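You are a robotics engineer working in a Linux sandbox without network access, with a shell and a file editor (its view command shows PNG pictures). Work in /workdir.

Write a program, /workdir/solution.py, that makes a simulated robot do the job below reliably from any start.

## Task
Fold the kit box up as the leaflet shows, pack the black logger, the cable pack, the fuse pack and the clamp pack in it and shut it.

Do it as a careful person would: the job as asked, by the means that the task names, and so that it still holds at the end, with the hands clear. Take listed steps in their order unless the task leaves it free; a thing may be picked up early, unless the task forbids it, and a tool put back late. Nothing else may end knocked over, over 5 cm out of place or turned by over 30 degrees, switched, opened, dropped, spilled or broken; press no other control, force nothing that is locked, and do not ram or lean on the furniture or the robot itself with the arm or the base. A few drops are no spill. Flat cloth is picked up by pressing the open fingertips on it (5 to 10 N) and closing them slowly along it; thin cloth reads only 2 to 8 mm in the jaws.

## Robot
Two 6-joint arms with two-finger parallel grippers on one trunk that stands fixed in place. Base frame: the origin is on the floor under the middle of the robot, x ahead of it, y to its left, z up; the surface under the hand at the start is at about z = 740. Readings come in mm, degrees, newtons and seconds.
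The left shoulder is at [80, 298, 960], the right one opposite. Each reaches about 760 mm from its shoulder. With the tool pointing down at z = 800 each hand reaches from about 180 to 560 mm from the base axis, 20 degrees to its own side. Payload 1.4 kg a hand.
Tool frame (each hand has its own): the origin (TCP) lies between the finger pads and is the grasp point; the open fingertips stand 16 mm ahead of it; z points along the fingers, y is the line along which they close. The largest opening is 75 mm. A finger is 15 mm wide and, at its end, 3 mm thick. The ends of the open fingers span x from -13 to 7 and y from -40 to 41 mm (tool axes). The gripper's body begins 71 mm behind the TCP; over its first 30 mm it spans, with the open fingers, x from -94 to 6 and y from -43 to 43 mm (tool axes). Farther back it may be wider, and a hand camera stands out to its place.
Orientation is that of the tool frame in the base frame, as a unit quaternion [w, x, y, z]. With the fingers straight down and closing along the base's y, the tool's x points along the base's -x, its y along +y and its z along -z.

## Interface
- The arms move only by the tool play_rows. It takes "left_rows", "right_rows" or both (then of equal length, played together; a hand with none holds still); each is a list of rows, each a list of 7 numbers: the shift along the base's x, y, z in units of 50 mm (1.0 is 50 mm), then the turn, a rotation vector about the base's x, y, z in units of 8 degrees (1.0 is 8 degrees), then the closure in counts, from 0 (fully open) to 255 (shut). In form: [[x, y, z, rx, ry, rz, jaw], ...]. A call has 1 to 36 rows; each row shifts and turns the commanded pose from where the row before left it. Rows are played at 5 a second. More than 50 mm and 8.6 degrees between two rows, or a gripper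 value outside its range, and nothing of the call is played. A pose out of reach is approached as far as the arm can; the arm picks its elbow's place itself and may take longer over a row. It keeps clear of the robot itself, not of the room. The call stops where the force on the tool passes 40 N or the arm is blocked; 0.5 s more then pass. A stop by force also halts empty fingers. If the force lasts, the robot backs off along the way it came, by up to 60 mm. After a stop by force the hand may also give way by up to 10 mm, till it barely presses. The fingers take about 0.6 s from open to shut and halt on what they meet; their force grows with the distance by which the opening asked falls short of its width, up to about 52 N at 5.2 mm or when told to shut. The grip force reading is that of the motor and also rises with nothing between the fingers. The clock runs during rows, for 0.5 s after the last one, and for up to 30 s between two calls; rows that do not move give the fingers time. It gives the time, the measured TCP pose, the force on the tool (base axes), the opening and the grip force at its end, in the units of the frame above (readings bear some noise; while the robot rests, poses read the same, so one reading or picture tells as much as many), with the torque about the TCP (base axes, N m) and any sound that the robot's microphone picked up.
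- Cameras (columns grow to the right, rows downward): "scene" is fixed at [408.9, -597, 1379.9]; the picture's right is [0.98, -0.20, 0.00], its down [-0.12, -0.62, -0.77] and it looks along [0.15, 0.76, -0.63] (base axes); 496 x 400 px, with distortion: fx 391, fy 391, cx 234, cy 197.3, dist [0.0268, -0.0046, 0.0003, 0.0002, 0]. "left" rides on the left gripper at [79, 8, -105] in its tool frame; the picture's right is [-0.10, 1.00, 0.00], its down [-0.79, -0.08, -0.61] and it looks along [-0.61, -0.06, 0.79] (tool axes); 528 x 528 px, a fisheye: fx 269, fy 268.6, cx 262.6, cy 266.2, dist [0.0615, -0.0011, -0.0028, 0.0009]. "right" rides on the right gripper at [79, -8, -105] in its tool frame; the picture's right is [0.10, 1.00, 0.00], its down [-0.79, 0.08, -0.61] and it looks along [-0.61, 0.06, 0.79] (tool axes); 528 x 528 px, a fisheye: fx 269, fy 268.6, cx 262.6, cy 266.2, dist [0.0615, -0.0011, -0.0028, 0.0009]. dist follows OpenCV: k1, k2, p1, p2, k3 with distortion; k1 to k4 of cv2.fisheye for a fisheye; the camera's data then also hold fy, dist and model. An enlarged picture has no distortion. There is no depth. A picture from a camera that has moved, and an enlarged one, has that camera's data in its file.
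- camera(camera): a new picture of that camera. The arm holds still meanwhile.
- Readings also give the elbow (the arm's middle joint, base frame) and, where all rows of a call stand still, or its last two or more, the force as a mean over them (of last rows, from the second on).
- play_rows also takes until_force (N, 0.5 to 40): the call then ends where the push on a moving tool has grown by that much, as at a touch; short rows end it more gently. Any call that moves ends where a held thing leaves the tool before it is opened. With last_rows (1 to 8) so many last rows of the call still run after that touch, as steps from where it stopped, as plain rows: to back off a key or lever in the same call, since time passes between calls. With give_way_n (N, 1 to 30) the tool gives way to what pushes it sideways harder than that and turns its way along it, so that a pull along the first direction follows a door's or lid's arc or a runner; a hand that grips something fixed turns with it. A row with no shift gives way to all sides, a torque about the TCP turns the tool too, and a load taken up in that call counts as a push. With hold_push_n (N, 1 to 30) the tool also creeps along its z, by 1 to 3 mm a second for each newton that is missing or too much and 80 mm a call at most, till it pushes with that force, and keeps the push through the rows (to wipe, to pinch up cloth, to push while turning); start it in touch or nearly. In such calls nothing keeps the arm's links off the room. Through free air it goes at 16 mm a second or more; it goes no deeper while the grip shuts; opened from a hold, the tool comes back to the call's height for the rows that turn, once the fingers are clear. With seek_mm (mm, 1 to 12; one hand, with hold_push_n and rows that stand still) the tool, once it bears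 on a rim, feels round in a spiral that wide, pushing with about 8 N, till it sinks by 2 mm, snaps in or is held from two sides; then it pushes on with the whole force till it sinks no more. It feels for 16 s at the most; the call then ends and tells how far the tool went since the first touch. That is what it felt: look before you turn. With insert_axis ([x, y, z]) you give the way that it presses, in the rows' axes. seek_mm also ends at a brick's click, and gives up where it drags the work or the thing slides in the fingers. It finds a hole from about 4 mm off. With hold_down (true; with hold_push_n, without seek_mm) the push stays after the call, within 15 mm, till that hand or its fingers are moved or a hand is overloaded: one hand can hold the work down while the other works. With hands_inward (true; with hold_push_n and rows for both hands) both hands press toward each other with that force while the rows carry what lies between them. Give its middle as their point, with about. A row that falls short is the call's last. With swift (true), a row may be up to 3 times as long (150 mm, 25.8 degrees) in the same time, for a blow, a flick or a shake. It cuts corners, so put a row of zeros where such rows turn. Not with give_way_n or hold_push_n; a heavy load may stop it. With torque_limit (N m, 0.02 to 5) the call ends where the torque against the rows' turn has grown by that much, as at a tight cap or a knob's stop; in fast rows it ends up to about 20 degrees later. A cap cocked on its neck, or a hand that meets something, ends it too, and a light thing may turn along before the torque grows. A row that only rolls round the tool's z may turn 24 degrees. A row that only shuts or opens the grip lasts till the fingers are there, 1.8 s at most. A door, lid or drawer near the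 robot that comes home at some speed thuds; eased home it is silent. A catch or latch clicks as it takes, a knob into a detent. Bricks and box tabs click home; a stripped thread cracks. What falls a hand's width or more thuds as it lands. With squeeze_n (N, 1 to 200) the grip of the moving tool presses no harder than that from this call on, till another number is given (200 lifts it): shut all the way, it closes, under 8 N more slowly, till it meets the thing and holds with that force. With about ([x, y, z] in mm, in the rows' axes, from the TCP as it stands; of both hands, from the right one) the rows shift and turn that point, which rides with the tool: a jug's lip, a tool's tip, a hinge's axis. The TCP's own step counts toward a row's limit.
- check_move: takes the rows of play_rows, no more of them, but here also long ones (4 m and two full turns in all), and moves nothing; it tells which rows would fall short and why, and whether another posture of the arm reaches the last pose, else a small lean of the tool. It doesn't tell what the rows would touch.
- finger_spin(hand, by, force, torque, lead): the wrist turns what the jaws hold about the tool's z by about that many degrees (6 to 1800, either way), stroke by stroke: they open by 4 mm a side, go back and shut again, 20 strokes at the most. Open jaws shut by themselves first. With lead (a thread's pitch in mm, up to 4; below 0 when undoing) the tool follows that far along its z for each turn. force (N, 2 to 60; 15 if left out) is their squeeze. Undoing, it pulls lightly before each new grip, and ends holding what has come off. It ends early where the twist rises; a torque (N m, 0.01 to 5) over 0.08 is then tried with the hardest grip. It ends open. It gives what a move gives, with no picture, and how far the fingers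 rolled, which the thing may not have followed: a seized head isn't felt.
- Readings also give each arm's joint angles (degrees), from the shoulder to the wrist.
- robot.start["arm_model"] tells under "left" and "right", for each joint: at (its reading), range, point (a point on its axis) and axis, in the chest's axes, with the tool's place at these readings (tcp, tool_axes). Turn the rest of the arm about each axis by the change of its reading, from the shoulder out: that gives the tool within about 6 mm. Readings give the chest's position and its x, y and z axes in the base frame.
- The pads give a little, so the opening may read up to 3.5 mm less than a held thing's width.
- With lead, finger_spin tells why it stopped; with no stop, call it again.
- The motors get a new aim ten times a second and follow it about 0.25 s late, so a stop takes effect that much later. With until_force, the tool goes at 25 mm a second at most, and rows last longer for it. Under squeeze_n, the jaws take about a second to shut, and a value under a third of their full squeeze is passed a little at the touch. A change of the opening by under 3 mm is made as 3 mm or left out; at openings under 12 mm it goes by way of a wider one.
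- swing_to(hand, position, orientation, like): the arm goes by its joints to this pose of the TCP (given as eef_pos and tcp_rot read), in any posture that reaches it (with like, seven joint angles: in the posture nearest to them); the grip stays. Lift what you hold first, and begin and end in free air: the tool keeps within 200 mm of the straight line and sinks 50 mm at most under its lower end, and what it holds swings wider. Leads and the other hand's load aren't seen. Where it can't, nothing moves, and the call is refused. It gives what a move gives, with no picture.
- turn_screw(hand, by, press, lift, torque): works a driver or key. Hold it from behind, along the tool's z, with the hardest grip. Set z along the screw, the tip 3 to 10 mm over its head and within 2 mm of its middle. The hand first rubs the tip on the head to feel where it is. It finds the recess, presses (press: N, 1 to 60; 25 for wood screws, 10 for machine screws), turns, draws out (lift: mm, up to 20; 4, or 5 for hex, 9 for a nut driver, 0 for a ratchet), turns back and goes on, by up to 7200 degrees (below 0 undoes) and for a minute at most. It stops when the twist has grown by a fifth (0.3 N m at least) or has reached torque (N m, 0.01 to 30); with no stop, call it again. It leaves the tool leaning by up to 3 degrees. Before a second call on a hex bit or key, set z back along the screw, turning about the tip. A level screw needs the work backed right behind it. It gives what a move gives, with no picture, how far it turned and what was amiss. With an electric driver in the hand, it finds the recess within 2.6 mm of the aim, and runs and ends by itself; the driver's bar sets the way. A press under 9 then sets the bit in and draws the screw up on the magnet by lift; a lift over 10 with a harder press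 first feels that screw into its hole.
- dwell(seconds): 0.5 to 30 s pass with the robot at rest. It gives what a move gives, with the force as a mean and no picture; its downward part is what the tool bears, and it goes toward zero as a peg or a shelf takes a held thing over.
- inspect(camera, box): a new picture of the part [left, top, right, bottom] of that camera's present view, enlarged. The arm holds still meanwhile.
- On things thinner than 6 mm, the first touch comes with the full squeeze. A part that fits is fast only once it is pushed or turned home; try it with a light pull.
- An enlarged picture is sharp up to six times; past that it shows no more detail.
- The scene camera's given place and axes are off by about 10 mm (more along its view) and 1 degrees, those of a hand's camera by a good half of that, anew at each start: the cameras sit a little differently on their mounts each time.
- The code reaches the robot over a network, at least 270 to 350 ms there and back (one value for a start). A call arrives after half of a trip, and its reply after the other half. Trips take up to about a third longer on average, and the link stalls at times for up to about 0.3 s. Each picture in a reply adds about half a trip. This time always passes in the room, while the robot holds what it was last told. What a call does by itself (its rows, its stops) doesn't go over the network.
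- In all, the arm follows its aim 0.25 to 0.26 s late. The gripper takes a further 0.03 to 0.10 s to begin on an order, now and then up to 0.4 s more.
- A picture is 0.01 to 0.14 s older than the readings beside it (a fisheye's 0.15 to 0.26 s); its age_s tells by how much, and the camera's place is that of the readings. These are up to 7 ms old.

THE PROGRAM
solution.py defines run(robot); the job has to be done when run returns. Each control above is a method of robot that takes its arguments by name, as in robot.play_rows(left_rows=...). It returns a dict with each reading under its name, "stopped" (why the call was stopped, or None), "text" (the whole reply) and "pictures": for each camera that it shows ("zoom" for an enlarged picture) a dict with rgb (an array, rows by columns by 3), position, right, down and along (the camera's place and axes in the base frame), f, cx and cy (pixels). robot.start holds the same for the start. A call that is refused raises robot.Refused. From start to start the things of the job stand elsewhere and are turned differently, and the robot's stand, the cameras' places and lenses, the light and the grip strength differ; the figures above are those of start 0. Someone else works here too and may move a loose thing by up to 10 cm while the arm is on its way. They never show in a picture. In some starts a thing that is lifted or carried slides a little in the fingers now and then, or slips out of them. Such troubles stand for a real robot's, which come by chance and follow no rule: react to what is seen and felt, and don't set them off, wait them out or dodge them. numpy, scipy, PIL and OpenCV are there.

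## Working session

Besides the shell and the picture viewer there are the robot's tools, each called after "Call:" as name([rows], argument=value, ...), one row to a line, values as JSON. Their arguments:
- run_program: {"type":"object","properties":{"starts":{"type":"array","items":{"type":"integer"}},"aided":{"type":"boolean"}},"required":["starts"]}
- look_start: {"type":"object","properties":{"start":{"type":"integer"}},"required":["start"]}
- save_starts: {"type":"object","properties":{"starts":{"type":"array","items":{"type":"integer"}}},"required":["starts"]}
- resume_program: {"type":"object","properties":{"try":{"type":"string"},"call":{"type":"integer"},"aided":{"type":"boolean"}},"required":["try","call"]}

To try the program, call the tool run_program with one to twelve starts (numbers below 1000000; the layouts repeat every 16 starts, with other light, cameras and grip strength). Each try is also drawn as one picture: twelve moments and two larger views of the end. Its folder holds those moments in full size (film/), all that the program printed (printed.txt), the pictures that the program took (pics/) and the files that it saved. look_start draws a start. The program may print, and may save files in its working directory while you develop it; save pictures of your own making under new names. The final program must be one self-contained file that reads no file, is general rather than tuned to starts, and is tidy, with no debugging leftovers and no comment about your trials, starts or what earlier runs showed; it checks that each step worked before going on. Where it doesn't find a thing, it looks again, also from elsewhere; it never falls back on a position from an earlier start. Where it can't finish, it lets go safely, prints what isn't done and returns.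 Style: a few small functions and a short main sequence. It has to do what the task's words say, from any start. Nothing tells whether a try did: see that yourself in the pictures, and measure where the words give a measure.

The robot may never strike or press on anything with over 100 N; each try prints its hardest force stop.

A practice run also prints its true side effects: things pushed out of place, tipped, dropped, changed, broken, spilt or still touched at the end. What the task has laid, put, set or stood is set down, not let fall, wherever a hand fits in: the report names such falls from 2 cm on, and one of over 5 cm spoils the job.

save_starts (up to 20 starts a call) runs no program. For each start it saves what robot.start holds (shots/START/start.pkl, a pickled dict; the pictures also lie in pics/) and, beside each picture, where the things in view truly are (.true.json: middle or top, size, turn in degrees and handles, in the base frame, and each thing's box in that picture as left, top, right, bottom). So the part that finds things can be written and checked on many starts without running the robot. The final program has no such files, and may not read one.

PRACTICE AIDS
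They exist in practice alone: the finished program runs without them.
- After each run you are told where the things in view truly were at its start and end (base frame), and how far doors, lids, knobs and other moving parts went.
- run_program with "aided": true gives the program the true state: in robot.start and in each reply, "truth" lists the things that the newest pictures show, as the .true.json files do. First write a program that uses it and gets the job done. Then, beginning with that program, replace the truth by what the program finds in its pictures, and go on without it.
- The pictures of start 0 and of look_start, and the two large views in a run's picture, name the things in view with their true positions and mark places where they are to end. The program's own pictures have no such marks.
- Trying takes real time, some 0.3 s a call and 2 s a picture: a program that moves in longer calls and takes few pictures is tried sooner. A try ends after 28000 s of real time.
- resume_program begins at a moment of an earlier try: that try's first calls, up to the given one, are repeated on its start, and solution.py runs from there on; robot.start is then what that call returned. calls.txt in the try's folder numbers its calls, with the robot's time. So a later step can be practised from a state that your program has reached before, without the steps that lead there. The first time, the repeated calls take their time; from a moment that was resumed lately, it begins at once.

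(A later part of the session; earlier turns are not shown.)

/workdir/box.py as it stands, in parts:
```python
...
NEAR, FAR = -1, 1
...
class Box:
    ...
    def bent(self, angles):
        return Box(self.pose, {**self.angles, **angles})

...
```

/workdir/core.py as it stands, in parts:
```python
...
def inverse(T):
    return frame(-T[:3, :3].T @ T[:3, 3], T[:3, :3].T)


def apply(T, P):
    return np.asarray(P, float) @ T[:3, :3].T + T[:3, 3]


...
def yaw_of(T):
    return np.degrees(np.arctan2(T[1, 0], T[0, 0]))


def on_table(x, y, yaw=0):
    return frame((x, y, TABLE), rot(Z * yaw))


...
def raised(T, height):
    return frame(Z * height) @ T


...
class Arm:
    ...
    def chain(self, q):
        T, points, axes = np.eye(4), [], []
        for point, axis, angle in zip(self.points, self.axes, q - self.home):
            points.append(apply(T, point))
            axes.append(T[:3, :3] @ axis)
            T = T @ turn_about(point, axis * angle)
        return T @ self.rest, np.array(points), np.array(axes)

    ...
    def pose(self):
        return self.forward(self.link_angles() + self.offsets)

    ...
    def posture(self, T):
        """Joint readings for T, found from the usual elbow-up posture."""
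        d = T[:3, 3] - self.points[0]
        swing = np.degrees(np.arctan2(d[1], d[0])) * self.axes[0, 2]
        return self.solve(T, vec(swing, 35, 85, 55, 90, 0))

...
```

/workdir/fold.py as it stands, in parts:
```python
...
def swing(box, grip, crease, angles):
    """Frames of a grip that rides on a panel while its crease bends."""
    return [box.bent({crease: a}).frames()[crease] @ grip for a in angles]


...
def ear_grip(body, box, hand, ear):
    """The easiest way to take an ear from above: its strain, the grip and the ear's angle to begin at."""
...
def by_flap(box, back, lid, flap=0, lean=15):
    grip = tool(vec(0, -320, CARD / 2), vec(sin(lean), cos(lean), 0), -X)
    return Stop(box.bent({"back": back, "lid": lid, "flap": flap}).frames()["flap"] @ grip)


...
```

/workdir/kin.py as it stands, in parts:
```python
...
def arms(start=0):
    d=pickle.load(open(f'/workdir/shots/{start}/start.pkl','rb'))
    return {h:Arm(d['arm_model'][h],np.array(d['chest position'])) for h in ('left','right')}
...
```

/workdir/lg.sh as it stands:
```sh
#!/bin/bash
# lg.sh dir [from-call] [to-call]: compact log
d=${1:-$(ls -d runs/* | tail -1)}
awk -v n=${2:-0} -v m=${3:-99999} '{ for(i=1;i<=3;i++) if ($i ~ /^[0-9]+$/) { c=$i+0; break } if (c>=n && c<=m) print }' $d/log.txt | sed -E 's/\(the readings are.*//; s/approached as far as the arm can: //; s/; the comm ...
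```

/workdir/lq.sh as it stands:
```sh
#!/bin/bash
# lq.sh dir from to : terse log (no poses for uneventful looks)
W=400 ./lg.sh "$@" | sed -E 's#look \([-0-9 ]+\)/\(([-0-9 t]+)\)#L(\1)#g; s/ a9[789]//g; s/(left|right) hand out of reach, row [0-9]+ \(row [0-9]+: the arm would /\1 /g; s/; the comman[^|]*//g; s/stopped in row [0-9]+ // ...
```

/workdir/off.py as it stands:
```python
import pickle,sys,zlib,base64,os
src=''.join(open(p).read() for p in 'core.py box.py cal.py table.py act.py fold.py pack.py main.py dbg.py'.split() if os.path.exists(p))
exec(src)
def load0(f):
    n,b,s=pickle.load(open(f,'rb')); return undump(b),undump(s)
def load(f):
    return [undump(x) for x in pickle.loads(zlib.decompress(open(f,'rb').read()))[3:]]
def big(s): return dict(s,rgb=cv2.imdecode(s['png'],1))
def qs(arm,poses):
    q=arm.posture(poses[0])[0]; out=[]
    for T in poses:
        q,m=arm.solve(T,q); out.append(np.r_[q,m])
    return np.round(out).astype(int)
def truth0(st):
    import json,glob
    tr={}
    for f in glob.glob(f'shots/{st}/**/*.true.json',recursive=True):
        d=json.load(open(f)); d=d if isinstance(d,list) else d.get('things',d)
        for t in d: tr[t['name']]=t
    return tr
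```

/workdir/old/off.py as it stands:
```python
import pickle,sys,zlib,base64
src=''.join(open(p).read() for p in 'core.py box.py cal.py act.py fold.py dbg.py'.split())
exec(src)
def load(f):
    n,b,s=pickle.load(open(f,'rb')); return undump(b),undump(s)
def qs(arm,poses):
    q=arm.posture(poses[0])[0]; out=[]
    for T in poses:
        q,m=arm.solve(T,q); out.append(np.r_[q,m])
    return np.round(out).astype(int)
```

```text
start 6: the program ran to its end; ended at 1446 s after 495 calls; force stops 0; side effects: none; picture: runs/104_start6/film.png
truly, at the start (base frame, mm): kit box middle [346.0, 183.0, 741.0], turned 153.0 degrees; black logger middle [345.0, -209.0, 749.0], turned -23.0 degrees; kit box inside top [345.0, 182.0, 743.0], turned 153.0 degrees; cable pack middle [532.0, -251.0, 749.0], turned 174.0 degrees; fuse pack middle [247.0, 402.0, 748.0], turned 104.0 degrees; clamp pack middle [343.0, 458.0, 749.0], turned -165.0 degrees; kit box lid middle [246.0, -10.0, 741.0], turned to 0.0 degrees (shut 90.0, open 0.0); kit box right front ear middle [294.0, 336.0, 741.0], turned to -0.0 degrees (shut 90.0, open 0.0); kit box left lid wing middle [339.0, -62.0, 741.0], turned to 0.0 degrees (shut 90.0, open 0.0); kit box wall top middle [409.0, 307.0, 741.0], turned to -0.0 degrees (shut 90.0, open 0.0); kit box inner wall middle [422.0, 331.0, 741.0], turned to -0.0 degrees (shut 90.0, open 0.0); kit box front wall middle [397.0, 282.0, 741.0], turned to -0.0 degrees (shut 90.0, open 0.0); kit box lid flap middle [200.0, -100.0, 741.0], turned to 0.0 degrees (shut 90.0, open 0.0); kit box back wall middle [295.0, 84.0, 741.0], turned to -0.0 degrees (shut 90.0, open 0.0); kit box right lid wing middle [151.0, 35.0, 741.0], turned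 to 0.0 degrees (shut 90.0, open 0.0); kit box left back ear middle [398.0, 32.0, 741.0], turned to 0.0 degrees (shut 90.0, open 0.0)
truly, at the end (base frame, mm): kit box middle [381.0, 36.0, 741.0], turned -169.0 degrees; kit box inside top [382.0, 34.0, 743.0], turned -169.0 degrees; folded blue t-shirt middle [357.0, -486.0, 769.0], turned -89.0 degrees; kit box wall top middle [366.0, 118.0, 791.0], turned to 88.0 degrees (shut 90.0, open 0.0); folded blue t-shirt middle [374.0, -481.0, 749.0], turned -91.0 degrees; kit box front wall middle [365.0, 121.0, 766.0], turned to 89.4 degrees (shut 90.0, open 0.0); kit box right front ear middle [305.0, 106.0, 766.0], turned to 89.6 degrees (shut 90.0, open 0.0); kit box inner wall middle [367.0, 114.0, 767.0], turned to 91.2 degrees (shut 90.0, open 0.0); kit box lid flap middle [367.0, 109.0, 767.0], turned to 86.0 degrees (shut 90.0, open 0.0); kit box right back ear middle [334.0, -58.0, 766.0], turned to 89.4 degrees (shut 90.0, open 0.0); kit box back wall middle [397.0, -51.0, 766.0], turned to 87.5 degrees (shut 90.0, open 0.0); kit box lid middle [383.0, 29.0, 789.0], turned to 93.7 degrees (shut 90.0, open 0.0); kit box right side middle [291.0, 19.0, 766.0], turned to 89.7 degrees (shut 90.0, open 0.0); kit box right lid wing middle [298.0, 16.0, 770.0], turned to 93.5 degrees (shut 90.0, open 0.0); kit box left lid wing middle [466.0, 47.0, 770.0], turned to 95.6 degrees (shut 90.0, open 0.0); kit box left side middle [471.0, 52.0, 766.0], turned to 89.6 degrees (shut 90.0, open 0.0)
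truly, parts that move: kit box lid turns from 90 (shut) to 0 (open) degrees: 0 at the start, -0.8 to 94 on the way, 93.7 at the end; kit box right front ear turns from 90 (shut) to 0 (open) degrees: -0 at the start, -7.4 to 165.5 on the way, 89.6 at the end; kit box left lid wing turns from 90 (shut) to 0 (open) degrees: 0 at the start, -1.8 to 159.9 on the way, 95.6 at the end; kit box wall top turns from 90 (shut) to 0 (open) degrees: -0 at the start, -0 to 97.8 on the way, 88 at the end; kit box inner wall turns from 90 (shut) to 0 (open) degrees: -0 at the start, -0 to 109.3 on the way, 91.2 at the end; kit box front wall turns from 90 (shut) to 0 (open) degrees: -0 at the start, -2.8 to 90.6 on the way, 89.4 at the end; kit box lid flap turns from 90 (shut) to 0 (open) degrees: 0 at the start, -14.6 to 141.5 on the way, 86 at the end; kit box back wall turns from 90 (shut) to 0 (open) degrees: -0 at the start, -5.1 to 90.5 on the way, 87.5 at the end
DONE shut 495

start 7: the program ran to its end; ended at 1667 s after 614 calls; force stops 11, the hardest at 40 N; side effects: none; picture: runs/104_start7/film.png
truly, at the start (base frame, mm): kit box middle [419.0, 97.0, 741.0], turned 148.0 degrees; black logger middle [368.0, -261.0, 749.0], turned -8.0 degrees; kit box inside top [419.0, 96.0, 743.0], turned 148.0 degrees; cable pack middle [264.0, -296.0, 749.0], turned -1.0 degrees; fuse pack middle [284.0, 385.0, 748.0], turned -162.0 degrees; clamp pack middle [298.0, 290.0, 749.0], turned 3.0 degrees; kit box lid middle [305.0, -87.0, 741.0], turned to 0.0 degrees (shut 90.0, open 0.0); kit box left lid wing middle [393.0, -146.0, 741.0], turned to 0.0 degrees (shut 90.0, open 0.0); kit box back wall middle [361.0, 3.0, 741.0], turned to -0.0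 degrees (shut 90.0, open 0.0); kit box lid flap middle [251.0, -174.0, 741.0], turned to 0.0 degrees (shut 90.0, open 0.0); kit box right lid wing middle [213.0, -34.0, 741.0], turned to 0.0 degrees (shut 90.0, open 0.0); kit box left back ear middle [460.0, -58.0, 741.0], turned to 0.0 degrees (shut 90.0, open 0.0); kit box right back ear middle [263.0, 64.0, 741.0], turned to 0.0 degrees (shut 90.0, open 0.0); kit box right side middle [321.0, 159.0, 741.0], turned to 0.0 degrees (shut 90.0, open 0.0); kit box right front ear middle [380.0, 254.0, 741.0], turned to -0.0 degrees (shut 90.0, open 0.0); kit box left side middle [518.0, 36.0, 741.0], turned to 0.0 degrees (shut 90.0, open 0.0)
truly, at the end (base frame, mm): kit box middle [422.0, 110.0, 741.0], turned -172.0 degrees; black logger middle [369.0, -301.0, 749.0], turned 4.0 degrees; kit box inside top [422.0, 109.0, 743.0], turned -172.0 degrees; cable pack middle [264.0, -296.0, 749.0], turned -1.0 degrees; fuse pack middle [284.0, 385.0, 748.0], turned -162.0 degrees; clamp pack middle [370.0, 370.0, 749.0], turned 4.0 degrees; kit box wall top middle [410.0, 193.0, 791.0], turned to 90.2 degrees (shut 90.0, open 0.0); kit box lid flap middle [465.0, -187.0, 775.0], turned to 79.4 degrees (shut 90.0, open 0.0); kit box right lid wing middle [368.0, -118.0, 767.0], turned to 94.2 degrees (shut 90.0, open 0.0); kit box front wall middle [410.0, 196.0, 766.0], turned to 89.4 degrees (shut 90.0, open 0.0); kit box inner wall middle [411.0, 189.0, 766.0], turned to 89.0 degrees (shut 90.0, open 0.0); kit box right side middle [332.0, 97.0, 766.0], turned to 90.1 degrees (shut 90.0, open 0.0); kit box lid middle [453.0, -105.0, 748.0], turned to 4.6 degrees (shut 90.0, open 0.0); folded blue t-shirt middle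 [407.0, -536.0, 769.0], turned -89.0 degrees; folded blue t-shirt middle [424.0, -531.0, 749.0], turned -91.0 degrees; kit box left lid wing middle [539.0, -94.0, 767.0], turned to 89.7 degrees (shut 90.0, open 0.0)
truly, parts that move: kit box lid turns from 90 (shut) to 0 (open) degrees: 0 at the start, -0.8 to 54.2 on the way, 4.6 at the end; kit box left lid wing turns from 90 (shut) to 0 (open) degrees: 0 at the start, -2.3 to 150.6 on the way, 89.7 at the end; kit box back wall turns from 90 (shut) to 0 (open) degrees: -0 at the start, -1.1 to 90.5 on the way, 0.1 at the end; kit box lid flap turns from 90 (shut) to 0 (open) degrees: 0 at the start, -13.6 to 141.9 on the way, 79.4 at the end; kit box right lid wing turns from 90 (shut) to 0 (open) degrees: 0 at the start, -1.7 to 157.6 on the way, 94.2 at the end; kit box left back ear turns from 90 (shut) to 0 (open) degrees: 0 at the start, -32.8 to 164.6 on the way, 90.7 at the end; kit box right back ear turns from 90 (shut) to 0 (open) degrees: 0 at the start, -6.3 to 166.7 on the way, 89.9 at the end; kit box right side turns from 90 (shut) to 0 (open) degrees: 0 at the start, -0.1 to 139.5 on the way, 90.1 at the end
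STOPPED lid the lid would not fold

start 8: the program ran to its end; ended at 1409 s after 498 calls; force stops 0; side effects: none; picture: runs/104_start8/film.png
truly, at the start (base frame, mm): kit box middle [458.0, 143.0, 741.0], turned 174.0 degrees; black logger middle [324.0, -292.0, 749.0], turned -65.0 degrees; kit box inside top [457.0, 141.0, 743.0], turned 174.0 degrees; cable pack middle [586.0, -237.0, 749.0], turned -127.0 degrees; fuse pack middle [287.0, 111.0, 748.0], turned 69.0 degrees; clamp pack middle [430.0, 415.0, 749.0], turned 179.0 degrees; kit box right side middle [342.0, 155.0, 741.0], turned to 0.0 degrees (shut 90.0, open 0.0); kit box right lid wing middle [328.0, -65.0, 741.0], turned to 0.0 degrees (shut 90.0, open 0.0); kit box right front ear middle [354.0, 267.0, 741.0], turned to -0.0 degrees (shut 90.0, open 0.0); kit box lid middle [434.0, -73.0, 741.0], turned to 0.0 degrees (shut 90.0, open 0.0); kit box right back ear middle [330.0, 45.0, 741.0], turned to 0.0 degrees (shut 90.0, open 0.0); kit box lid flap middle [423.0, -174.0, 741.0], turned to 0.0 degrees (shut 90.0, open 0.0); kit box front wall middle [470.0, 253.0, 741.0], turned to -0.0 degrees (shut 90.0, open 0.0); kit box wall top middle [473.0, 281.0, 741.0], turned to -0.0 degrees (shut 90.0, open 0.0); kit box back wall middle [445.0, 32.0, 741.0], turned to -0.0 degrees (shut 90.0, open 0.0); kit box inner wall middle [476.0, 308.0, 741.0], turned to -0.0 degrees (shut 90.0, open 0.0)
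truly, at the end (base frame, mm): kit box middle [375.0, 34.0, 741.0], turned -171.0 degrees; kit box inside top [375.0, 32.0, 743.0], turned -171.0 degrees; kit box wall top middle [362.0, 117.0, 791.0], turned to 86.8 degrees (shut 90.0, open 0.0); kit box front wall middle [361.0, 120.0, 766.0], turned to 89.4 degrees (shut 90.0, open 0.0); kit box right front ear middle [300.0, 106.0, 766.0], turned to 89.6 degrees (shut 90.0, open 0.0); kit box inner wall middle [362.0, 113.0, 767.0], turned to 92.4 degrees (shut 90.0, open 0.0); kit box lid flap middle [363.0, 108.0, 764.0], turned to 85.3 degrees (shut 90.0, open 0.0); kit box right back ear middle [325.0, -59.0, 766.0], turned to 89.4 degrees (shut 90.0, open 0.0); folded blue t-shirt middle [457.0, -536.0, 769.0], turned -89.0 degrees; kit box back wall middle [389.0, -52.0, 766.0], turned to 87.6 degrees (shut 90.0, open 0.0); folded blue t-shirt middle [474.0, -531.0, 749.0], turned -91.0 degrees; kit box lid middle [376.0, 27.0, 788.0], turned to 94.5 degrees (shut 90.0, open 0.0); kit box right side middle [285.0, 19.0, 766.0], turned to 89.6 degrees (shut 90.0, open 0.0); kit box right lid wing middle [291.0, 16.0, 768.0], turned to 94.1 degrees (shut 90.0, open 0.0); kit box left side middle [466.0, 49.0, 766.0], turned to 89.6 degrees (shut 90.0, open 0.0); kit box left lid wing middle [460.0, 43.0, 769.0], turned to 95.8 degrees (shut 90.0, open 0.0)
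truly, parts that move: kit box right side turns from 90 (shut) to 0 (open) degrees: 0 at the start, -0.1 to 139.2 on the way, 89.6 at the end; kit box right lid wing turns from 90 (shut) to 0 (open) degrees: 0 at the start, -2.3 to 157.6 on the way, 94.1 at the end; kit box right front ear turns from 90 (shut) to 0 (open) degrees: -0 at the start, -5.9 to 165.5 on the way, 89.6 at the end; kit box lid turns from 90 (shut) to 0 (open) degrees: 0 at the start, -0.8 to 94.7 on the way, 94.5 at the end; kit box right back ear turns from 90 (shut) to 0 (open) degrees: 0 at the start, -6.1 to 166.9 on the way, 89.4 at the end; kit box lid flap turns from 90 (shut) to 0 (open) degrees: 0 at the start, -15 to 142 on the way, 85.3 at the end; kit box front wall turns from 90 (shut) to 0 (open) degrees: -0 at the start, -0.1 to 90.6 on the way, 89.4 at the end; kit box wall top turns from 90 (shut) to 0 (open) degrees: -0 at the start, -0 to 97.8 on the way, 86.8 at the end
DONE shut 498

start 9: the program ran to its end; ended at 1041 s after 382 calls; force stops 0; side effects: none; picture: runs/104_start9/film.png
truly, at the start (base frame, mm): kit box middle [352.0, 188.0, 741.0], turned 173.0 degrees; black logger middle [377.0, -212.0, 749.0], turned -164.0 degrees; kit box inside top [352.0, 186.0, 743.0], turned 173.0 degrees; cable pack middle [495.0, -160.0, 749.0], turned 111.0 degrees; fuse pack middle [430.0, 445.0, 748.0], turned -4.0 degrees; clamp pack middle [474.0, 512.0, 749.0], turned -1.0 degrees; kit box right lid wing middle [221.0, -19.0, 741.0], turned to 0.0 degrees (shut 90.0, open 0.0); kit box lid middle [327.0, -28.0, 741.0], turned to 0.0 degrees (shut 90.0, open 0.0); kit box lid flap middle [315.0, -129.0, 741.0], turned to 0.0 degrees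 (shut 90.0, open 0.0); kit box back wall middle [339.0, 77.0, 741.0], turned to -0.0 degrees (shut 90.0, open 0.0); kit box right back ear middle [224.0, 92.0, 741.0], turned to 0.0 degrees (shut 90.0, open 0.0); kit box left lid wing middle [432.0, -43.0, 741.0], turned to 0.0 degrees (shut 90.0, open 0.0); kit box right front ear middle [250.0, 313.0, 741.0], turned to -0.0 degrees (shut 90.0, open 0.0); kit box left back ear middle [455.0, 64.0, 741.0], turned to 0.0 degrees (shut 90.0, open 0.0); kit box right side middle [237.0, 202.0, 741.0], turned to 0.0 degrees (shut 90.0, open 0.0); kit box front wall middle [366.0, 298.0, 741.0], turned to -0.0 degrees (shut 90.0, open 0.0)
truly, at the end (base frame, mm): kit box middle [397.0, 142.0, 741.0], turned 177.0 degrees; black logger middle [374.0, -222.0, 749.0], turned -175.0 degrees; kit box inside top [397.0, 140.0, 743.0], turned 177.0 degrees; cable pack middle [491.0, -220.0, 749.0], turned 179.0 degrees; fuse pack middle [430.0, 445.0, 748.0], turned -4.0 degrees; clamp pack middle [474.0, 512.0, 749.0], turned -1.0 degrees; kit box inner wall middle [402.0, 239.0, 800.0], turned to 64.9 degrees (shut 90.0, open 0.0); kit box right front ear middle [335.0, 229.0, 770.0], turned to 89.4 degrees (shut 90.0, open 0.0); kit box wall top middle [403.0, 259.0, 784.0], turned to 30.7 degrees (shut 90.0, open 0.0); kit box front wall middle [402.0, 244.0, 761.0], turned to 52.1 degrees (shut 90.0, open 0.0); folded blue t-shirt middle [407.0, -436.0, 769.0], turned -89.0 degrees; kit box right side middle [302.0, 147.0, 766.0], turned to 80.8 degrees (shut 90.0, open 0.0); kit box lid flap middle [381.0, -176.0, 742.0], turned to 1.0 degrees (shut 90.0, open 0.0); folded blue t-shirt middle [424.0, -431.0, 749.0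], turned -91.0 degrees; kit box left front ear middle [467.0, 223.0, 769.0], turned to 87.9 degrees (shut 90.0, open 0.0); kit box right lid wing middle [280.0, -73.0, 742.0], turned to 0.6 degrees (shut 90.0, open 0.0)
truly, parts that move: kit box right lid wing turns from 90 (shut) to 0 (open) degrees: 0 at the start, 0 to 0.8 on the way, 0.6 at the end; kit box lid turns from 90 (shut) to 0 (open) degrees: 0 at the start, -1 to 0.5 on the way, -0.2 at the end; kit box lid flap turns from 90 (shut) to 0 (open) degrees: 0 at the start, 0 to 3.1 on the way, 1 at the end; kit box back wall turns from 90 (shut) to 0 (open) degrees: -0 at the start, -4.9 to 3.8 on the way, 0 at the end; kit box right back ear turns from 90 (shut) to 0 (open) degrees: 0 at the start, -4.1 to 168.5 on the way, 90 at the end; kit box left lid wing turns from 90 (shut) to 0 (open) degrees: 0 at the start, 0 to 0.4 on the way, 0.4 at the end; kit box right front ear turns from 90 (shut) to 0 (open) degrees: -0 at the start, -3.6 to 165.3 on the way, 89.4 at the end; kit box left back ear turns from 90 (shut) to 0 (open) degrees: 0 at the start, -22.2 to 141.8 on the way, 77.7 at the end
STOPPED front the front wall would not lock

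start 10: the program ran to its end; ended at 1398 s after 515 calls; force stops 0; side effects: none; picture: runs/104_start10/film.png
truly, at the start (base frame, mm): kit box middle [409.0, 162.0, 741.0], turned 168.0 degrees; black logger middle [234.0, -200.0, 749.0], turned 14.0 degrees; kit box inside top [409.0, 161.0, 743.0], turned 168.0 degrees; cable pack middle [545.0, -220.0, 749.0], turned 177.0 degrees; fuse pack middle [255.0, 391.0, 748.0], turned 160.0 degrees; clamp pack middle [416.0, 453.0, 749.0], turned 151.0 degrees; kit box right lid wing middle [259.0, -31.0, 741.0], turned to 0.0 degrees (shut 90.0, open 0.0); kit box right front ear middle [319.0, 297.0, 741.0], turned to -0.0 degrees (shut 90.0, open 0.0); kit box right side middle [295.0, 187.0, 741.0], turned to 0.0 degrees (shut 90.0, open 0.0); kit box lid middle [363.0, -50.0, 741.0], turned to 0.0 degrees (shut 90.0, open 0.0); kit box right back ear middle [272.0, 78.0, 741.0], turned to 0.0 degrees (shut 90.0, open 0.0); kit box lid flap middle [342.0, -149.0, 741.0], turned to 0.0 degrees (shut 90.0, open 0.0); kit box front wall middle [432.0, 271.0, 741.0], turned to -0.0 degrees (shut 90.0, open 0.0); kit box wall top middle [438.0, 298.0, 741.0], turned to -0.0 degrees (shut 90.0, open 0.0); kit box back wall middle [386.0, 53.0, 741.0], turned to -0.0 degrees (shut 90.0, open 0.0); kit box inner wall middle [444.0, 325.0, 741.0], turned to -0.0 degrees (shut 90.0, open 0.0)
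truly, at the end (base frame, mm): kit box middle [387.0, 26.0, 741.0], turned -172.0 degrees; kit box inside top [387.0, 24.0, 743.0], turned -172.0 degrees; folded blue t-shirt middle [357.0, -486.0, 769.0], turned -89.0 degrees; kit box wall top middle [375.0, 109.0, 791.0], turned to 86.2 degrees (shut 90.0, open 0.0); folded blue t-shirt middle [374.0, -481.0, 749.0], turned -91.0 degrees; kit box front wall middle [375.0, 112.0, 766.0], turned to 89.4 degrees (shut 90.0, open 0.0); kit box inner wall middle [376.0, 105.0, 767.0], turned to 92.9 degrees (shut 90.0, open 0.0); kit box lid flap middle [376.0, 100.0, 765.0], turned to 85.6 degrees (shut 90.0, open 0.0); kit box right back ear middle [336.0, -66.0, 766.0], turned to 89.4 degrees (shut 90.0, open 0.0); kit box back wall middle [400.0, -61.0, 766.0], turned to 87.6 degrees (shut 90.0, open 0.0); kit box lid middle [388.0, 19.0, 788.0], turned to 94.2 degrees (shut 90.0, open 0.0); kit box right side middle [297.0, 13.0, 766.0], turned to 90.1 degrees (shut 90.0, open 0.0); kit box right lid wing middle [303.0, 9.0, 769.0], turned to 93.7 degrees (shut 90.0, open 0.0); kit box left lid wing middle [472.0, 34.0, 769.0], turned to 94.8 degrees (shut 90.0, open 0.0); kit box left side middle [478.0, 39.0, 766.0], turned to 89.6 degrees (shut 90.0, open 0.0)
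truly, parts that move: kit box right lid wing turns from 90 (shut) to 0 (open) degrees: 0 at the start, -2 to 156.7 on the way, 93.7 at the end; kit box right front ear turns from 90 (shut) to 0 (open) degrees: -0 at the start, -5.4 to 165 on the way, 89.6 at the end; kit box right side turns from 90 (shut) to 0 (open) degrees: 0 at the start, 0 to 139 on the way, 90.1 at the end; kit box lid turns from 90 (shut) to 0 (open) degrees: 0 at the start, -0.8 to 94.2 on the way, 94.2 at the end; kit box right back ear turns from 90 (shut) to 0 (open) degrees: 0 at the start, -5.7 to 166.3 on the way, 89.4 at the end; kit box lid flap turns from 90 (shut) to 0 (open) degrees: 0 at the start, -15.5 to 142.8 on the way, 85.6 at the end; kit box front wall turns from 90 (shut) to 0 (open) degrees: -0 at the start, -0.6 to 90.6 on the way, 89.4 at the end; kit box wall top turns from 90 (shut) to 0 (open) degrees: -0 at the start, -0 to 98.2 on the way, 86.2 at the end
DONE shut 515

start 11: the program ran to its end; ended at 1502 s after 536 calls; force stops 0; side effects: none; picture: runs/104_start11/film.png
truly, at the start (base frame, mm): kit box middle [473.0, 58.0, 741.0], turned 171.0 degrees; black logger middle [418.0, -344.0, 749.0], turned 47.0 degrees; kit box inside top [473.0, 57.0, 743.0], turned 171.0 degrees; cable pack middle [549.0, -354.0, 749.0], turned 173.0 degrees; fuse pack middle [401.0, 353.0, 748.0], turned 62.0 degrees; clamp pack middle [647.0, 337.0, 749.0], turned -83.0 degrees; kit box right front ear middle [376.0, 188.0, 741.0], turned to -0.0 degrees (shut 90.0, open 0.0); kit box right lid wing middle [334.0, -143.0, 741.0], turned to 0.0 degrees (shut 90.0, open 0.0); kit box right side middle [358.0, 77.0, 741.0], turned to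 0.0 degrees (shut 90.0, open 0.0); kit box front wall middle [491.0, 168.0, 741.0], turned to -0.0 degrees (shut 90.0, open 0.0); kit box right back ear middle [341.0, -33.0, 741.0], turned to 0.0 degrees (shut 90.0, open 0.0); kit box wall top middle [495.0, 196.0, 741.0], turned to -0.0 degrees (shut 90.0, open 0.0); kit box inner wall middle [499.0, 223.0, 741.0], turned to -0.0 degrees (shut 90.0, open 0.0); kit box lid middle [439.0, -156.0, 741.0], turned to 0.0 degrees (shut 90.0, open 0.0); kit box lid flap middle [423.0, -256.0, 741.0], turned to 0.0 degrees (shut 90.0, open 0.0); kit box back wall middle [456.0, -51.0, 741.0], turned to -0.0 degrees (shut 90.0, open 0.0)
truly, at the end (base frame, mm): kit box middle [375.0, 39.0, 741.0], turned -171.0 degrees; kit box inside top [375.0, 38.0, 743.0], turned -171.0 degrees; kit box wall top middle [362.0, 122.0, 791.0], turned to 87.8 degrees (shut 90.0, open 0.0); kit box front wall middle [362.0, 125.0, 766.0], turned to 89.4 degrees (shut 90.0, open 0.0); kit box inner wall middle [363.0, 118.0, 767.0], turned to 91.4 degrees (shut 90.0, open 0.0); kit box lid flap middle [364.0, 114.0, 765.0], turned to 85.3 degrees (shut 90.0, open 0.0); kit box right back ear middle [325.0, -53.0, 766.0], turned to 89.4 degrees (shut 90.0, open 0.0); kit box back wall middle [389.0, -47.0, 766.0], turned to 87.6 degrees (shut 90.0, open 0.0); kit box lid middle [376.0, 32.0, 788.0], turned to 94.4 degrees (shut 90.0, open 0.0); kit box right side middle [285.0, 25.0, 766.0], turned to 89.6 degrees (shut 90.0, open 0.0); kit box right lid wing middle [291.0, 22.0, 769.0], turned to 94.6 degrees (shut 90.0, open 0.0); kit box left side middle [466.0, 54.0, 766.0], turned to 89.6 degrees (shut 90.0, open 0.0); kit box left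 lid wing middle [461.0, 48.0, 769.0], turned to 92.9 degrees (shut 90.0, open 0.0); folded blue t-shirt middle [507.0, -586.0, 769.0], turned -89.0 degrees; folded blue t-shirt middle [524.0, -581.0, 749.0], turned -91.0 degrees
truly, parts that move: kit box right front ear turns from 90 (shut) to 0 (open) degrees: -0 at the start, -5.5 to 165.9 on the way, 89.6 at the end; kit box right lid wing turns from 90 (shut) to 0 (open) degrees: 0 at the start, -2.2 to 158.8 on the way, 94.6 at the end; kit box right side turns from 90 (shut) to 0 (open) degrees: 0 at the start, -0.2 to 139.2 on the way, 89.6 at the end; kit box front wall turns from 90 (shut) to 0 (open) degrees: -0 at the start, -1.2 to 90.6 on the way, 89.4 at the end; kit box right back ear turns from 90 (shut) to 0 (open) degrees: 0 at the start, -5.7 to 168.9 on the way, 89.4 at the end; kit box wall top turns from 90 (shut) to 0 (open) degrees: -0 at the start, -0 to 97.5 on the way, 87.8 at the end; kit box inner wall turns from 90 (shut) to 0 (open) degrees: -0 at the start, -0 to 110.6 on the way, 91.4 at the end; kit box lid turns from 90 (shut) to 0 (open) degrees: 0 at the start, -0.7 to 94.6 on the way, 94.4 at the end
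DONE shut 536
```

```bash
cd /workdir && mkdir -p old/v104 && cp core.py box.py cal.py table.py act.py fold.py pack.py main.py old/v104/ && ./lq.sh runs/104_start9 | grep -A3 '== ears' | cut -c1-3000; echo; ./lq.sh runs/104_start7 | grep -A3 '== lid' | sed -E "s/\['\(right hand\): force at 40 N/F40/g" | cut -c1-2200
```

```text
== ears call 165 t445|169 turn_ear left be+|172 turn_ear left be-|178 L(385 165 -6) be-=88/91 be+=79/78|182 drag|190 L(381 165 -1)|197 turn_ear left fe+|200 turn_ear left fe-|206 L(380 166 -1) fe-=87/89 fe+=88/87
== front call 210 t589|211 hold_side|213 L(381 166 0) s-=90/90|217 raise_front|224 L(381 163 -1) front=36/38 inner=5/1|229 roll_front /(381 163 -1) front=/90 top=/70 inner=/111 s+=/88 fe+=/90|235 squeeze_front /(381 163 -1)|243 L(381 163 -1) inner=105/108|247 press_front|250 L(381 163 -1) top=81/70 inner=112/107|255 squeeze_front /(380 160 -1)|260 L(380 160 -1)|264 press_front|267 L(380 160 0) top=77/70|272 squeeze_front /(384 157 -1) front=/53 top=/52 inner=/62 s-=/85 fe-=/86 s+=/85 fe+=/86|277 L(384 157 -1)|281 press_front|284 L(384 157 -1) front=51/52 top=54/53 inner=61/62|289 hold_side|291 L(385 158 -1) s-=90/90|296 roll_front TROUBLE w42/2|300 WD|306 L(387 149 -1) front=41/40 top=86/54 inner=28/63 s-=90/83|311 hold_side|314 L(392 149 -2) s-=90/89|319 roll_front TROUBLE w0/2|323 WD|329 L(392 143 -2) front=52/52 top=54/54 inner=58/59 s-=90/83|334 hold_side|337 L(395 143 -2) s-=90/89|342 roll_front TROUBLE w23/2|346 WD|352 L(395 142 -3) top=55/35 inner=43/65 s-=90/81|357 hold_side|360 L(397 143 -3) s-=90/89|365 roll_front TROUBLE w47/2|369 WD|375 L(397 142 -3) front=49/52 top=56/31 inner=40/65 s-=90/81 fe-=87/89|STOPPED the front wall would not lock|379 WD|

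== lid call 340 t916|343 raise_lid|352 L(386 87 4) lid=44/43~|356 press_front|362 raise_back 96|372 L(383 113 3) top=90/89 back=42/43~ lid=52/51,97,97|379 turn_wing 1|386 L(370 83 -33) back=38/37~ lid=36/37 w+=91/90|390 press_front|397 turn_wing -1|404 L(386 84 -15) back=34/37~ w-=98/94~|414 ['the right forearm leant on something, up to 16 N', '(right hand): the arm was blocked|411 turn_flap TROUBLE w9/2|416 WD|422 L(400 114 4) back=1/2~ lid=19/18~ flap=77/80|426 press_front| 433 F40|431 turn_ear right be+ TROUBLE w69/44|435 WD|441 L(414 120 8) lid=21/21~ be+=72/92| 450 F40|447 turn_ear right be+ TROUBLE w72/43|452 WD| 454 F40|460 L(415 120 8) lid=7/8~|464 press_front| 471 F40|469 turn_ear right be+ TROUBLE w69/44|473 WD|479 L(416 119 8)| 487 F40|485 turn_ear right be+ TROUBLE w72/44|489 WD|495 L(418 121 8) lid=4/6~|499 press_front| 507 F40|504 turn_ear right be+ TROUBLE w69/44|509 WD| 513 ['(right hand): the arm was blocked|519 L(418 121 8)| 527 F40|525 turn_ear right be+ TROUBLE w72/44|529 WD| 530 ['(right hand): the arm was blocked (hand on something outside)|537 L(419 118 8)|541 press_front| 548 F40|546 turn_ear right be+ TROUBLE w69/44|550 WD| 551 ['(right hand): the arm was blocked (hand on something outside)| 556 F40|562 L(420 114 8)| 571 F40|568 turn_ear right be+ TROUBLE w72/44|573 WD| 574 ['(right hand): the arm was blocked|581 L(421 114 8)|585 press_front| 593 F40|590 turn_ear right be+ TROUBLE w72/44|595 WD| 597 ['(right hand): the arm was blocked (hand on something outside)| 601 ['(right hand): the arm was blocked|607 L(422 110 8)|STOPPED the lid would not fold|611 WD|
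```

```bash
cd /workdir && for s in 0 1 2 3 4 5 6 8 10 11; do echo "-- $s: $(grep -E 'TROUBLE|leant|stopped|reach|WITHDRAW|thud|REFUSED' runs/104_start$s/log.txt | sed -E 's/ +TEXT//; s/the (left|right) forearm leant on something, up to/\1 arm/g; s/\(the readings.*//' | cut -c1-85 | tr '\n' '|')"; done
```

```text
-- 0:  202 ['stopped in row 14 (left hand): the held thing left the tool; the commanded pos|199 turn_ear left be- TROUBLE w0/0|204 WITHDRAW stopped in row 14 (left hand): the held thing left the tool; the comma|w8.9 w2.2 377 ['right arm 5 N']|
-- 1: w9.2 278 ['left arm 5 N']|
-- 2: w9.2 w2.0 329 ['right arm 5 N']| 331 ['right arm 4 N']| 351 ['right arm 12 N']|w2.0 352 ['right arm 13 N']|
-- 3: 
-- 4:  123 ['stopped in row 3 (left hand): the force on the tool passed its limit at 40 N |120 overbend_side -1 152 TROUBLE w24/75|125 WITHDRAW stopped in row 3 (left hand): the force on the tool passed its limit a|w0.0 217 turn_ear left be- TROUBLE w0/0|219 WITHDRAW the ear is not in the jaws|475 pick_up left TROUBLE w75/75|474 set_aside clamp pack left TROUBLE w75/75|477 WITHDRAW the clamp pack has moved|
-- 5:  172 ['stopped in row 17 (left hand): the held thing left the tool; the commanded pos|169 turn_ear left be- TROUBLE w0/0|174 WITHDRAW stopped in row 17 (left hand): the held thing left the tool; the comma| 189 ["left hand out of reach, approached as far as the arm can: row 1 (row 1: the ar|184 drag  TROUBLE w0/0|191 WITHDRAW a pose was out of reach|
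-- 6: w9.0 278 ['left arm 5 N']|
-- 8: 
-- 10: w9.0 w2.2 311 ['right hand out of reach, approached as far as the arm can: row 21 (ro|306 turn_wing -1 TROUBLE w9/24|313 WITHDRAW a pose was out of reach|
-- 11: w6.5 111 ['stopped in row 13 (left hand): the held thing left the tool; the commanded|107 overbend_side -1 152 TROUBLE w2/75|113 WITHDRAW stopped in row 13 (left hand): the held thing left the tool; the comma|478 pick_up right TROUBLE w75/75|480 WITHDRAW the black logger has moved|
```

```bash
cd /workdir && ls runs/104_start7/film; grep -E "^ *(TEXT )?(w[0-9.]+ )* *(TEXT )?(41[0-9]|43[0-5]) " runs/104_start7/log.txt | cut -c1-330; sed -n 412,417p runs/104_start7/calls.txt | tr '\n' '|';  sed -n 429,436p runs/104_start7/calls.txt | tr '\n' '|'; cat > x1.py <<'EOF'
from off import *
body,box,table=load('runs/104_start7/ck_0426.pkz')
print(box.pose[:2,3],yaw_of(box.pose),{k:round(v) for k,v in box.angles.items()},[a.offsets for a in body.arms.values()])
for a in (72,86):
  for s in (FAR,NEAR):
    ear=('back ear',s); box.angles[ear]=a
    st,grip,first=ear_grip(body,box,'right',ear)
    P=swing(box.bent({("side",s):88}),grip,ear,(first,90,125,166)); print(a,s,st,first,P[0][:3,0],P[0][:3,3]); print(qs(body.arms['right'],[raised(P[0],100)]+P).tolist())
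EOF
python3 x1.py
```

```text
00_0s.png
01_54s.png
02_114s.png
03_163s.png
04_263s.png
05_404s.png
06_632s.png
07_828s.png
08_978s.png
09_1146s.png
10_1414s.png
11_1667s.png
w9.0 w2.1    TEXT 414 ['the right forearm leant on something, up to 16 N', 'stopped in row 22 (right hand): the arm was blocked; the commanded pose is now the measured one']
411 turn_flap  TROUBLE w9/2
416 WITHDRAW stopped in row 22 (right hand): the arm was blocked; the commanded pos
   TEXT 433 ['stopped in row 5 (right hand): the force on the tool passed its limit at 40 N (the readings are from after the stop); the commanded pose is now the me']
431 turn_ear right be+ TROUBLE w69/44
435 WITHDRAW stopped in row 5 (right hand): the force on the tool passed its limit 
412 1164.7 s play_rows|413 1166.7 s play_rows|414 1172.0 s play_rows|415 1173.0 s swing_to|416 1174.2 s swing_to|417 1176.9 s play_rows|429 1208.3 s play_rows|430 1211.7 s play_rows|431 1214.6 s play_rows|432 1219.9 s play_rows|433 1221.8 s play_rows|434 1223.0 s swing_to|435 1224.1 s swing_to|436 1226.8 s play_rows|[402.   89.9] 0.41652667961442075 {'base': 0, 'front': 90, 'top': 90, 'inner': 90, 'back': 1, 'lid': 19, 'flap': 77, ('side', -1): 90, ('front ear', -1): 90, ('back ear', -1): 91, ('wing', -1): 98, ('side', 1): 90, ('front ear', 1): 90, ('back ear', 1): 93, ('wing', 1): 91} [array([ 2.7, -0.3, -0.4, -2.5, -2.3, -1.5]), array([-3.4,  0.5,  0.4,  4.8,  1.7, -2.1])]
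72 1 40 72 [-0.9 -0.3  0. ] [459.4  -4.5 779.3]
[[38, 64, 25, 79, 87, 19, 18], [38, 85, 5, 83, 87, 18, 8], [38, 85, 5, 83, 87, 36, 8], [38, 84, 7, 83, 87, 71, 6], [38, 81, 13, 80, 87, 112, 3]]
72 -1 0 72 [-1.   0.3 -0. ] [345.9  -5.4 779.3]
[[45, 36, 75, 62, 90, 61, 0], [45, 43, 87, 43, 90, 61, 0], [47, 47, 80, 46, 90, 45, 0], [52, 52, 70, 51, 90, 15, 0], [59, 52, 71, 50, 90, -19, 0]]
86 1 40 86 [-1.  -0.1  0. ] [457.6   4.5 779.4]
[[38, 64, 25, 79, 87, 33, 18], [38, 85, 5, 83, 87, 32, 8], [38, 85, 5, 84, 87, 36, 8], [38, 84, 7, 83, 87, 71, 6], [38, 81, 13, 80, 87, 112, 3]]
86 -1 0 86 [-1.   0.1 -0. ] [347.6   3.7 779.4]
[[46, 40, 69, 64, 90, 48, 0], [46, 46, 81, 45, 90, 48, 0], [47, 47, 80, 46, 90, 45, 0], [52, 52, 70, 51, 90, 15, 0], [59, 52, 71, 50, 90, -19, 0]]
```

```bash
cd /workdir && ./lq.sh runs/104_start2 300 375 | cut -c1-1200; ./lq.sh runs/104_start10 290 335 | cut -c1-900; grep "TEXT 311" runs/104_start10/log.txt | cut -c1-300;  grep "TEXT 189" runs/104_start5/log.txt | cut -c1-300; cat > x1.py <<'EOF'
from off import *
for f in ('runs/104_start7/ck_0408.pkz','runs/104_start2/ck_0347.pkz'):
  try: body,box,table=load(f)
  except Exception as e: print(e); continue
  box.pose=on_table(400,90); arm=body.arms['right']
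  for a in ((20,15,100),(12,8,130),(8,2,146),(8,2,140),(4,0,146)):
    T=by_flap(box,*a).pose; q,m=arm.posture(T); P=arm.chain(q+arm.offsets)[1]
    print(a,q.round(),round(m),'tip',apply(inverse(box.pose),T[:3,3]).round(),'joints',apply(inverse(box.pose),P[2:]).round().tolist())
EOF
ls runs/104_start7/ck_04[01]* runs/104_start2/ck_03[34]*; python3 x1.py
```

```text
303 press_front|310 turn_wing -1|317 L(385 63 -17) back=25/29~ w-=87/89~|329 ['the right forearm leant on something, up to 5 N']| 331 ['the right forearm leant on something, up to 4 N']|325 turn_flap|333 L(393 89 0) back=8/10~ lid=35/33~ flap=83/84|337 press_front|344 turn_ear right be+| 351 ['the right forearm leant on something, up to 12 N']|352 ['the right forearm leant on something, up to 13 N']|348 turn_ear right be-|358 raise_back 85|368 L(387 93 1) back=39/38~ lid=39/40~ be-=86/90~ be+=86/89
== pack call 372 t1105|372 press_front|
296 L(378 58 -36) top=90/86 back=26/25~ lid=43/44~ flap=0/-4 be+=83/82 w+=96/95|300 press_front|311 ['right meet the other arm 4]|306 turn_wing -1 TROUBLE w9/24|313 WD|319 L(392 57 -19) back=27/28~ lid=40/40~ w-=84/94~|326 turn_flap|333 L(407 80 -2) back=10/10 lid=29/30~ flap=84/85|
w9.0 w2.2    TEXT 311 ['right hand out of reach, approached as far as the arm can: row 21 (row 21: the arm would meet the other arm; short by 4.0 mm and 2.0 degrees)']
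   TEXT 189 ["left hand out of reach, approached as far as the arm can: row 1 (row 1: the arm would meet the robot's body; short by 6.0 mm and 1.0 degrees)"]
runs/104_start2/ck_0337.pkz
runs/104_start7/ck_0408.pkz
(20, 15, 100) [ 42.  46.  73.  74. 132.  42.] 0 tip [   0. -251.  127.] joints [[-174.0, -256.0, 400.0], [14.0, -104.0, 330.0], [24.0, -95.0, 247.0], [5.0, -143.0, 235.0]]
(12, 8, 130) [ 44.  62.  66.  81. 142.  52.] 0 tip [   0. -269.   78.] joints [[-146.0, -226.0, 342.0], [28.0, -79.0, 232.0], [20.0, -86.0, 149.0], [5.0, -136.0, 155.0]]
(8, 2, 146) [ 44.  72.  60.  86. 145.  57.] 0 tip [   0. -276.   45.] joints [[-133.0, -214.0, 300.0], [34.0, -72.0, 175.0], [17.0, -86.0, 94.0], [4.0, -136.0, 108.0]]
(8, 2, 140) [ 43.  65.  69.  75. 143.  51.] 0 tip [   0. -277.   47.] joints [[-140.0, -226.0, 332.0], [28.0, -88.0, 202.0], [21.0, -94.0, 119.0], [5.0, -144.0, 124.0]]
(4, 0, 146) [ 43.  67.  70.  72. 143.  50.] 0 tip [   0. -280.   27.] joints [[-135.0, -224.0, 322.0], [28.0, -91.0, 182.0], [21.0, -97.0, 99.0], [5.0, -147.0, 104.0]]
[Errno 2] No such file or directory: 'runs/104_start2/ck_0347.pkz'
```

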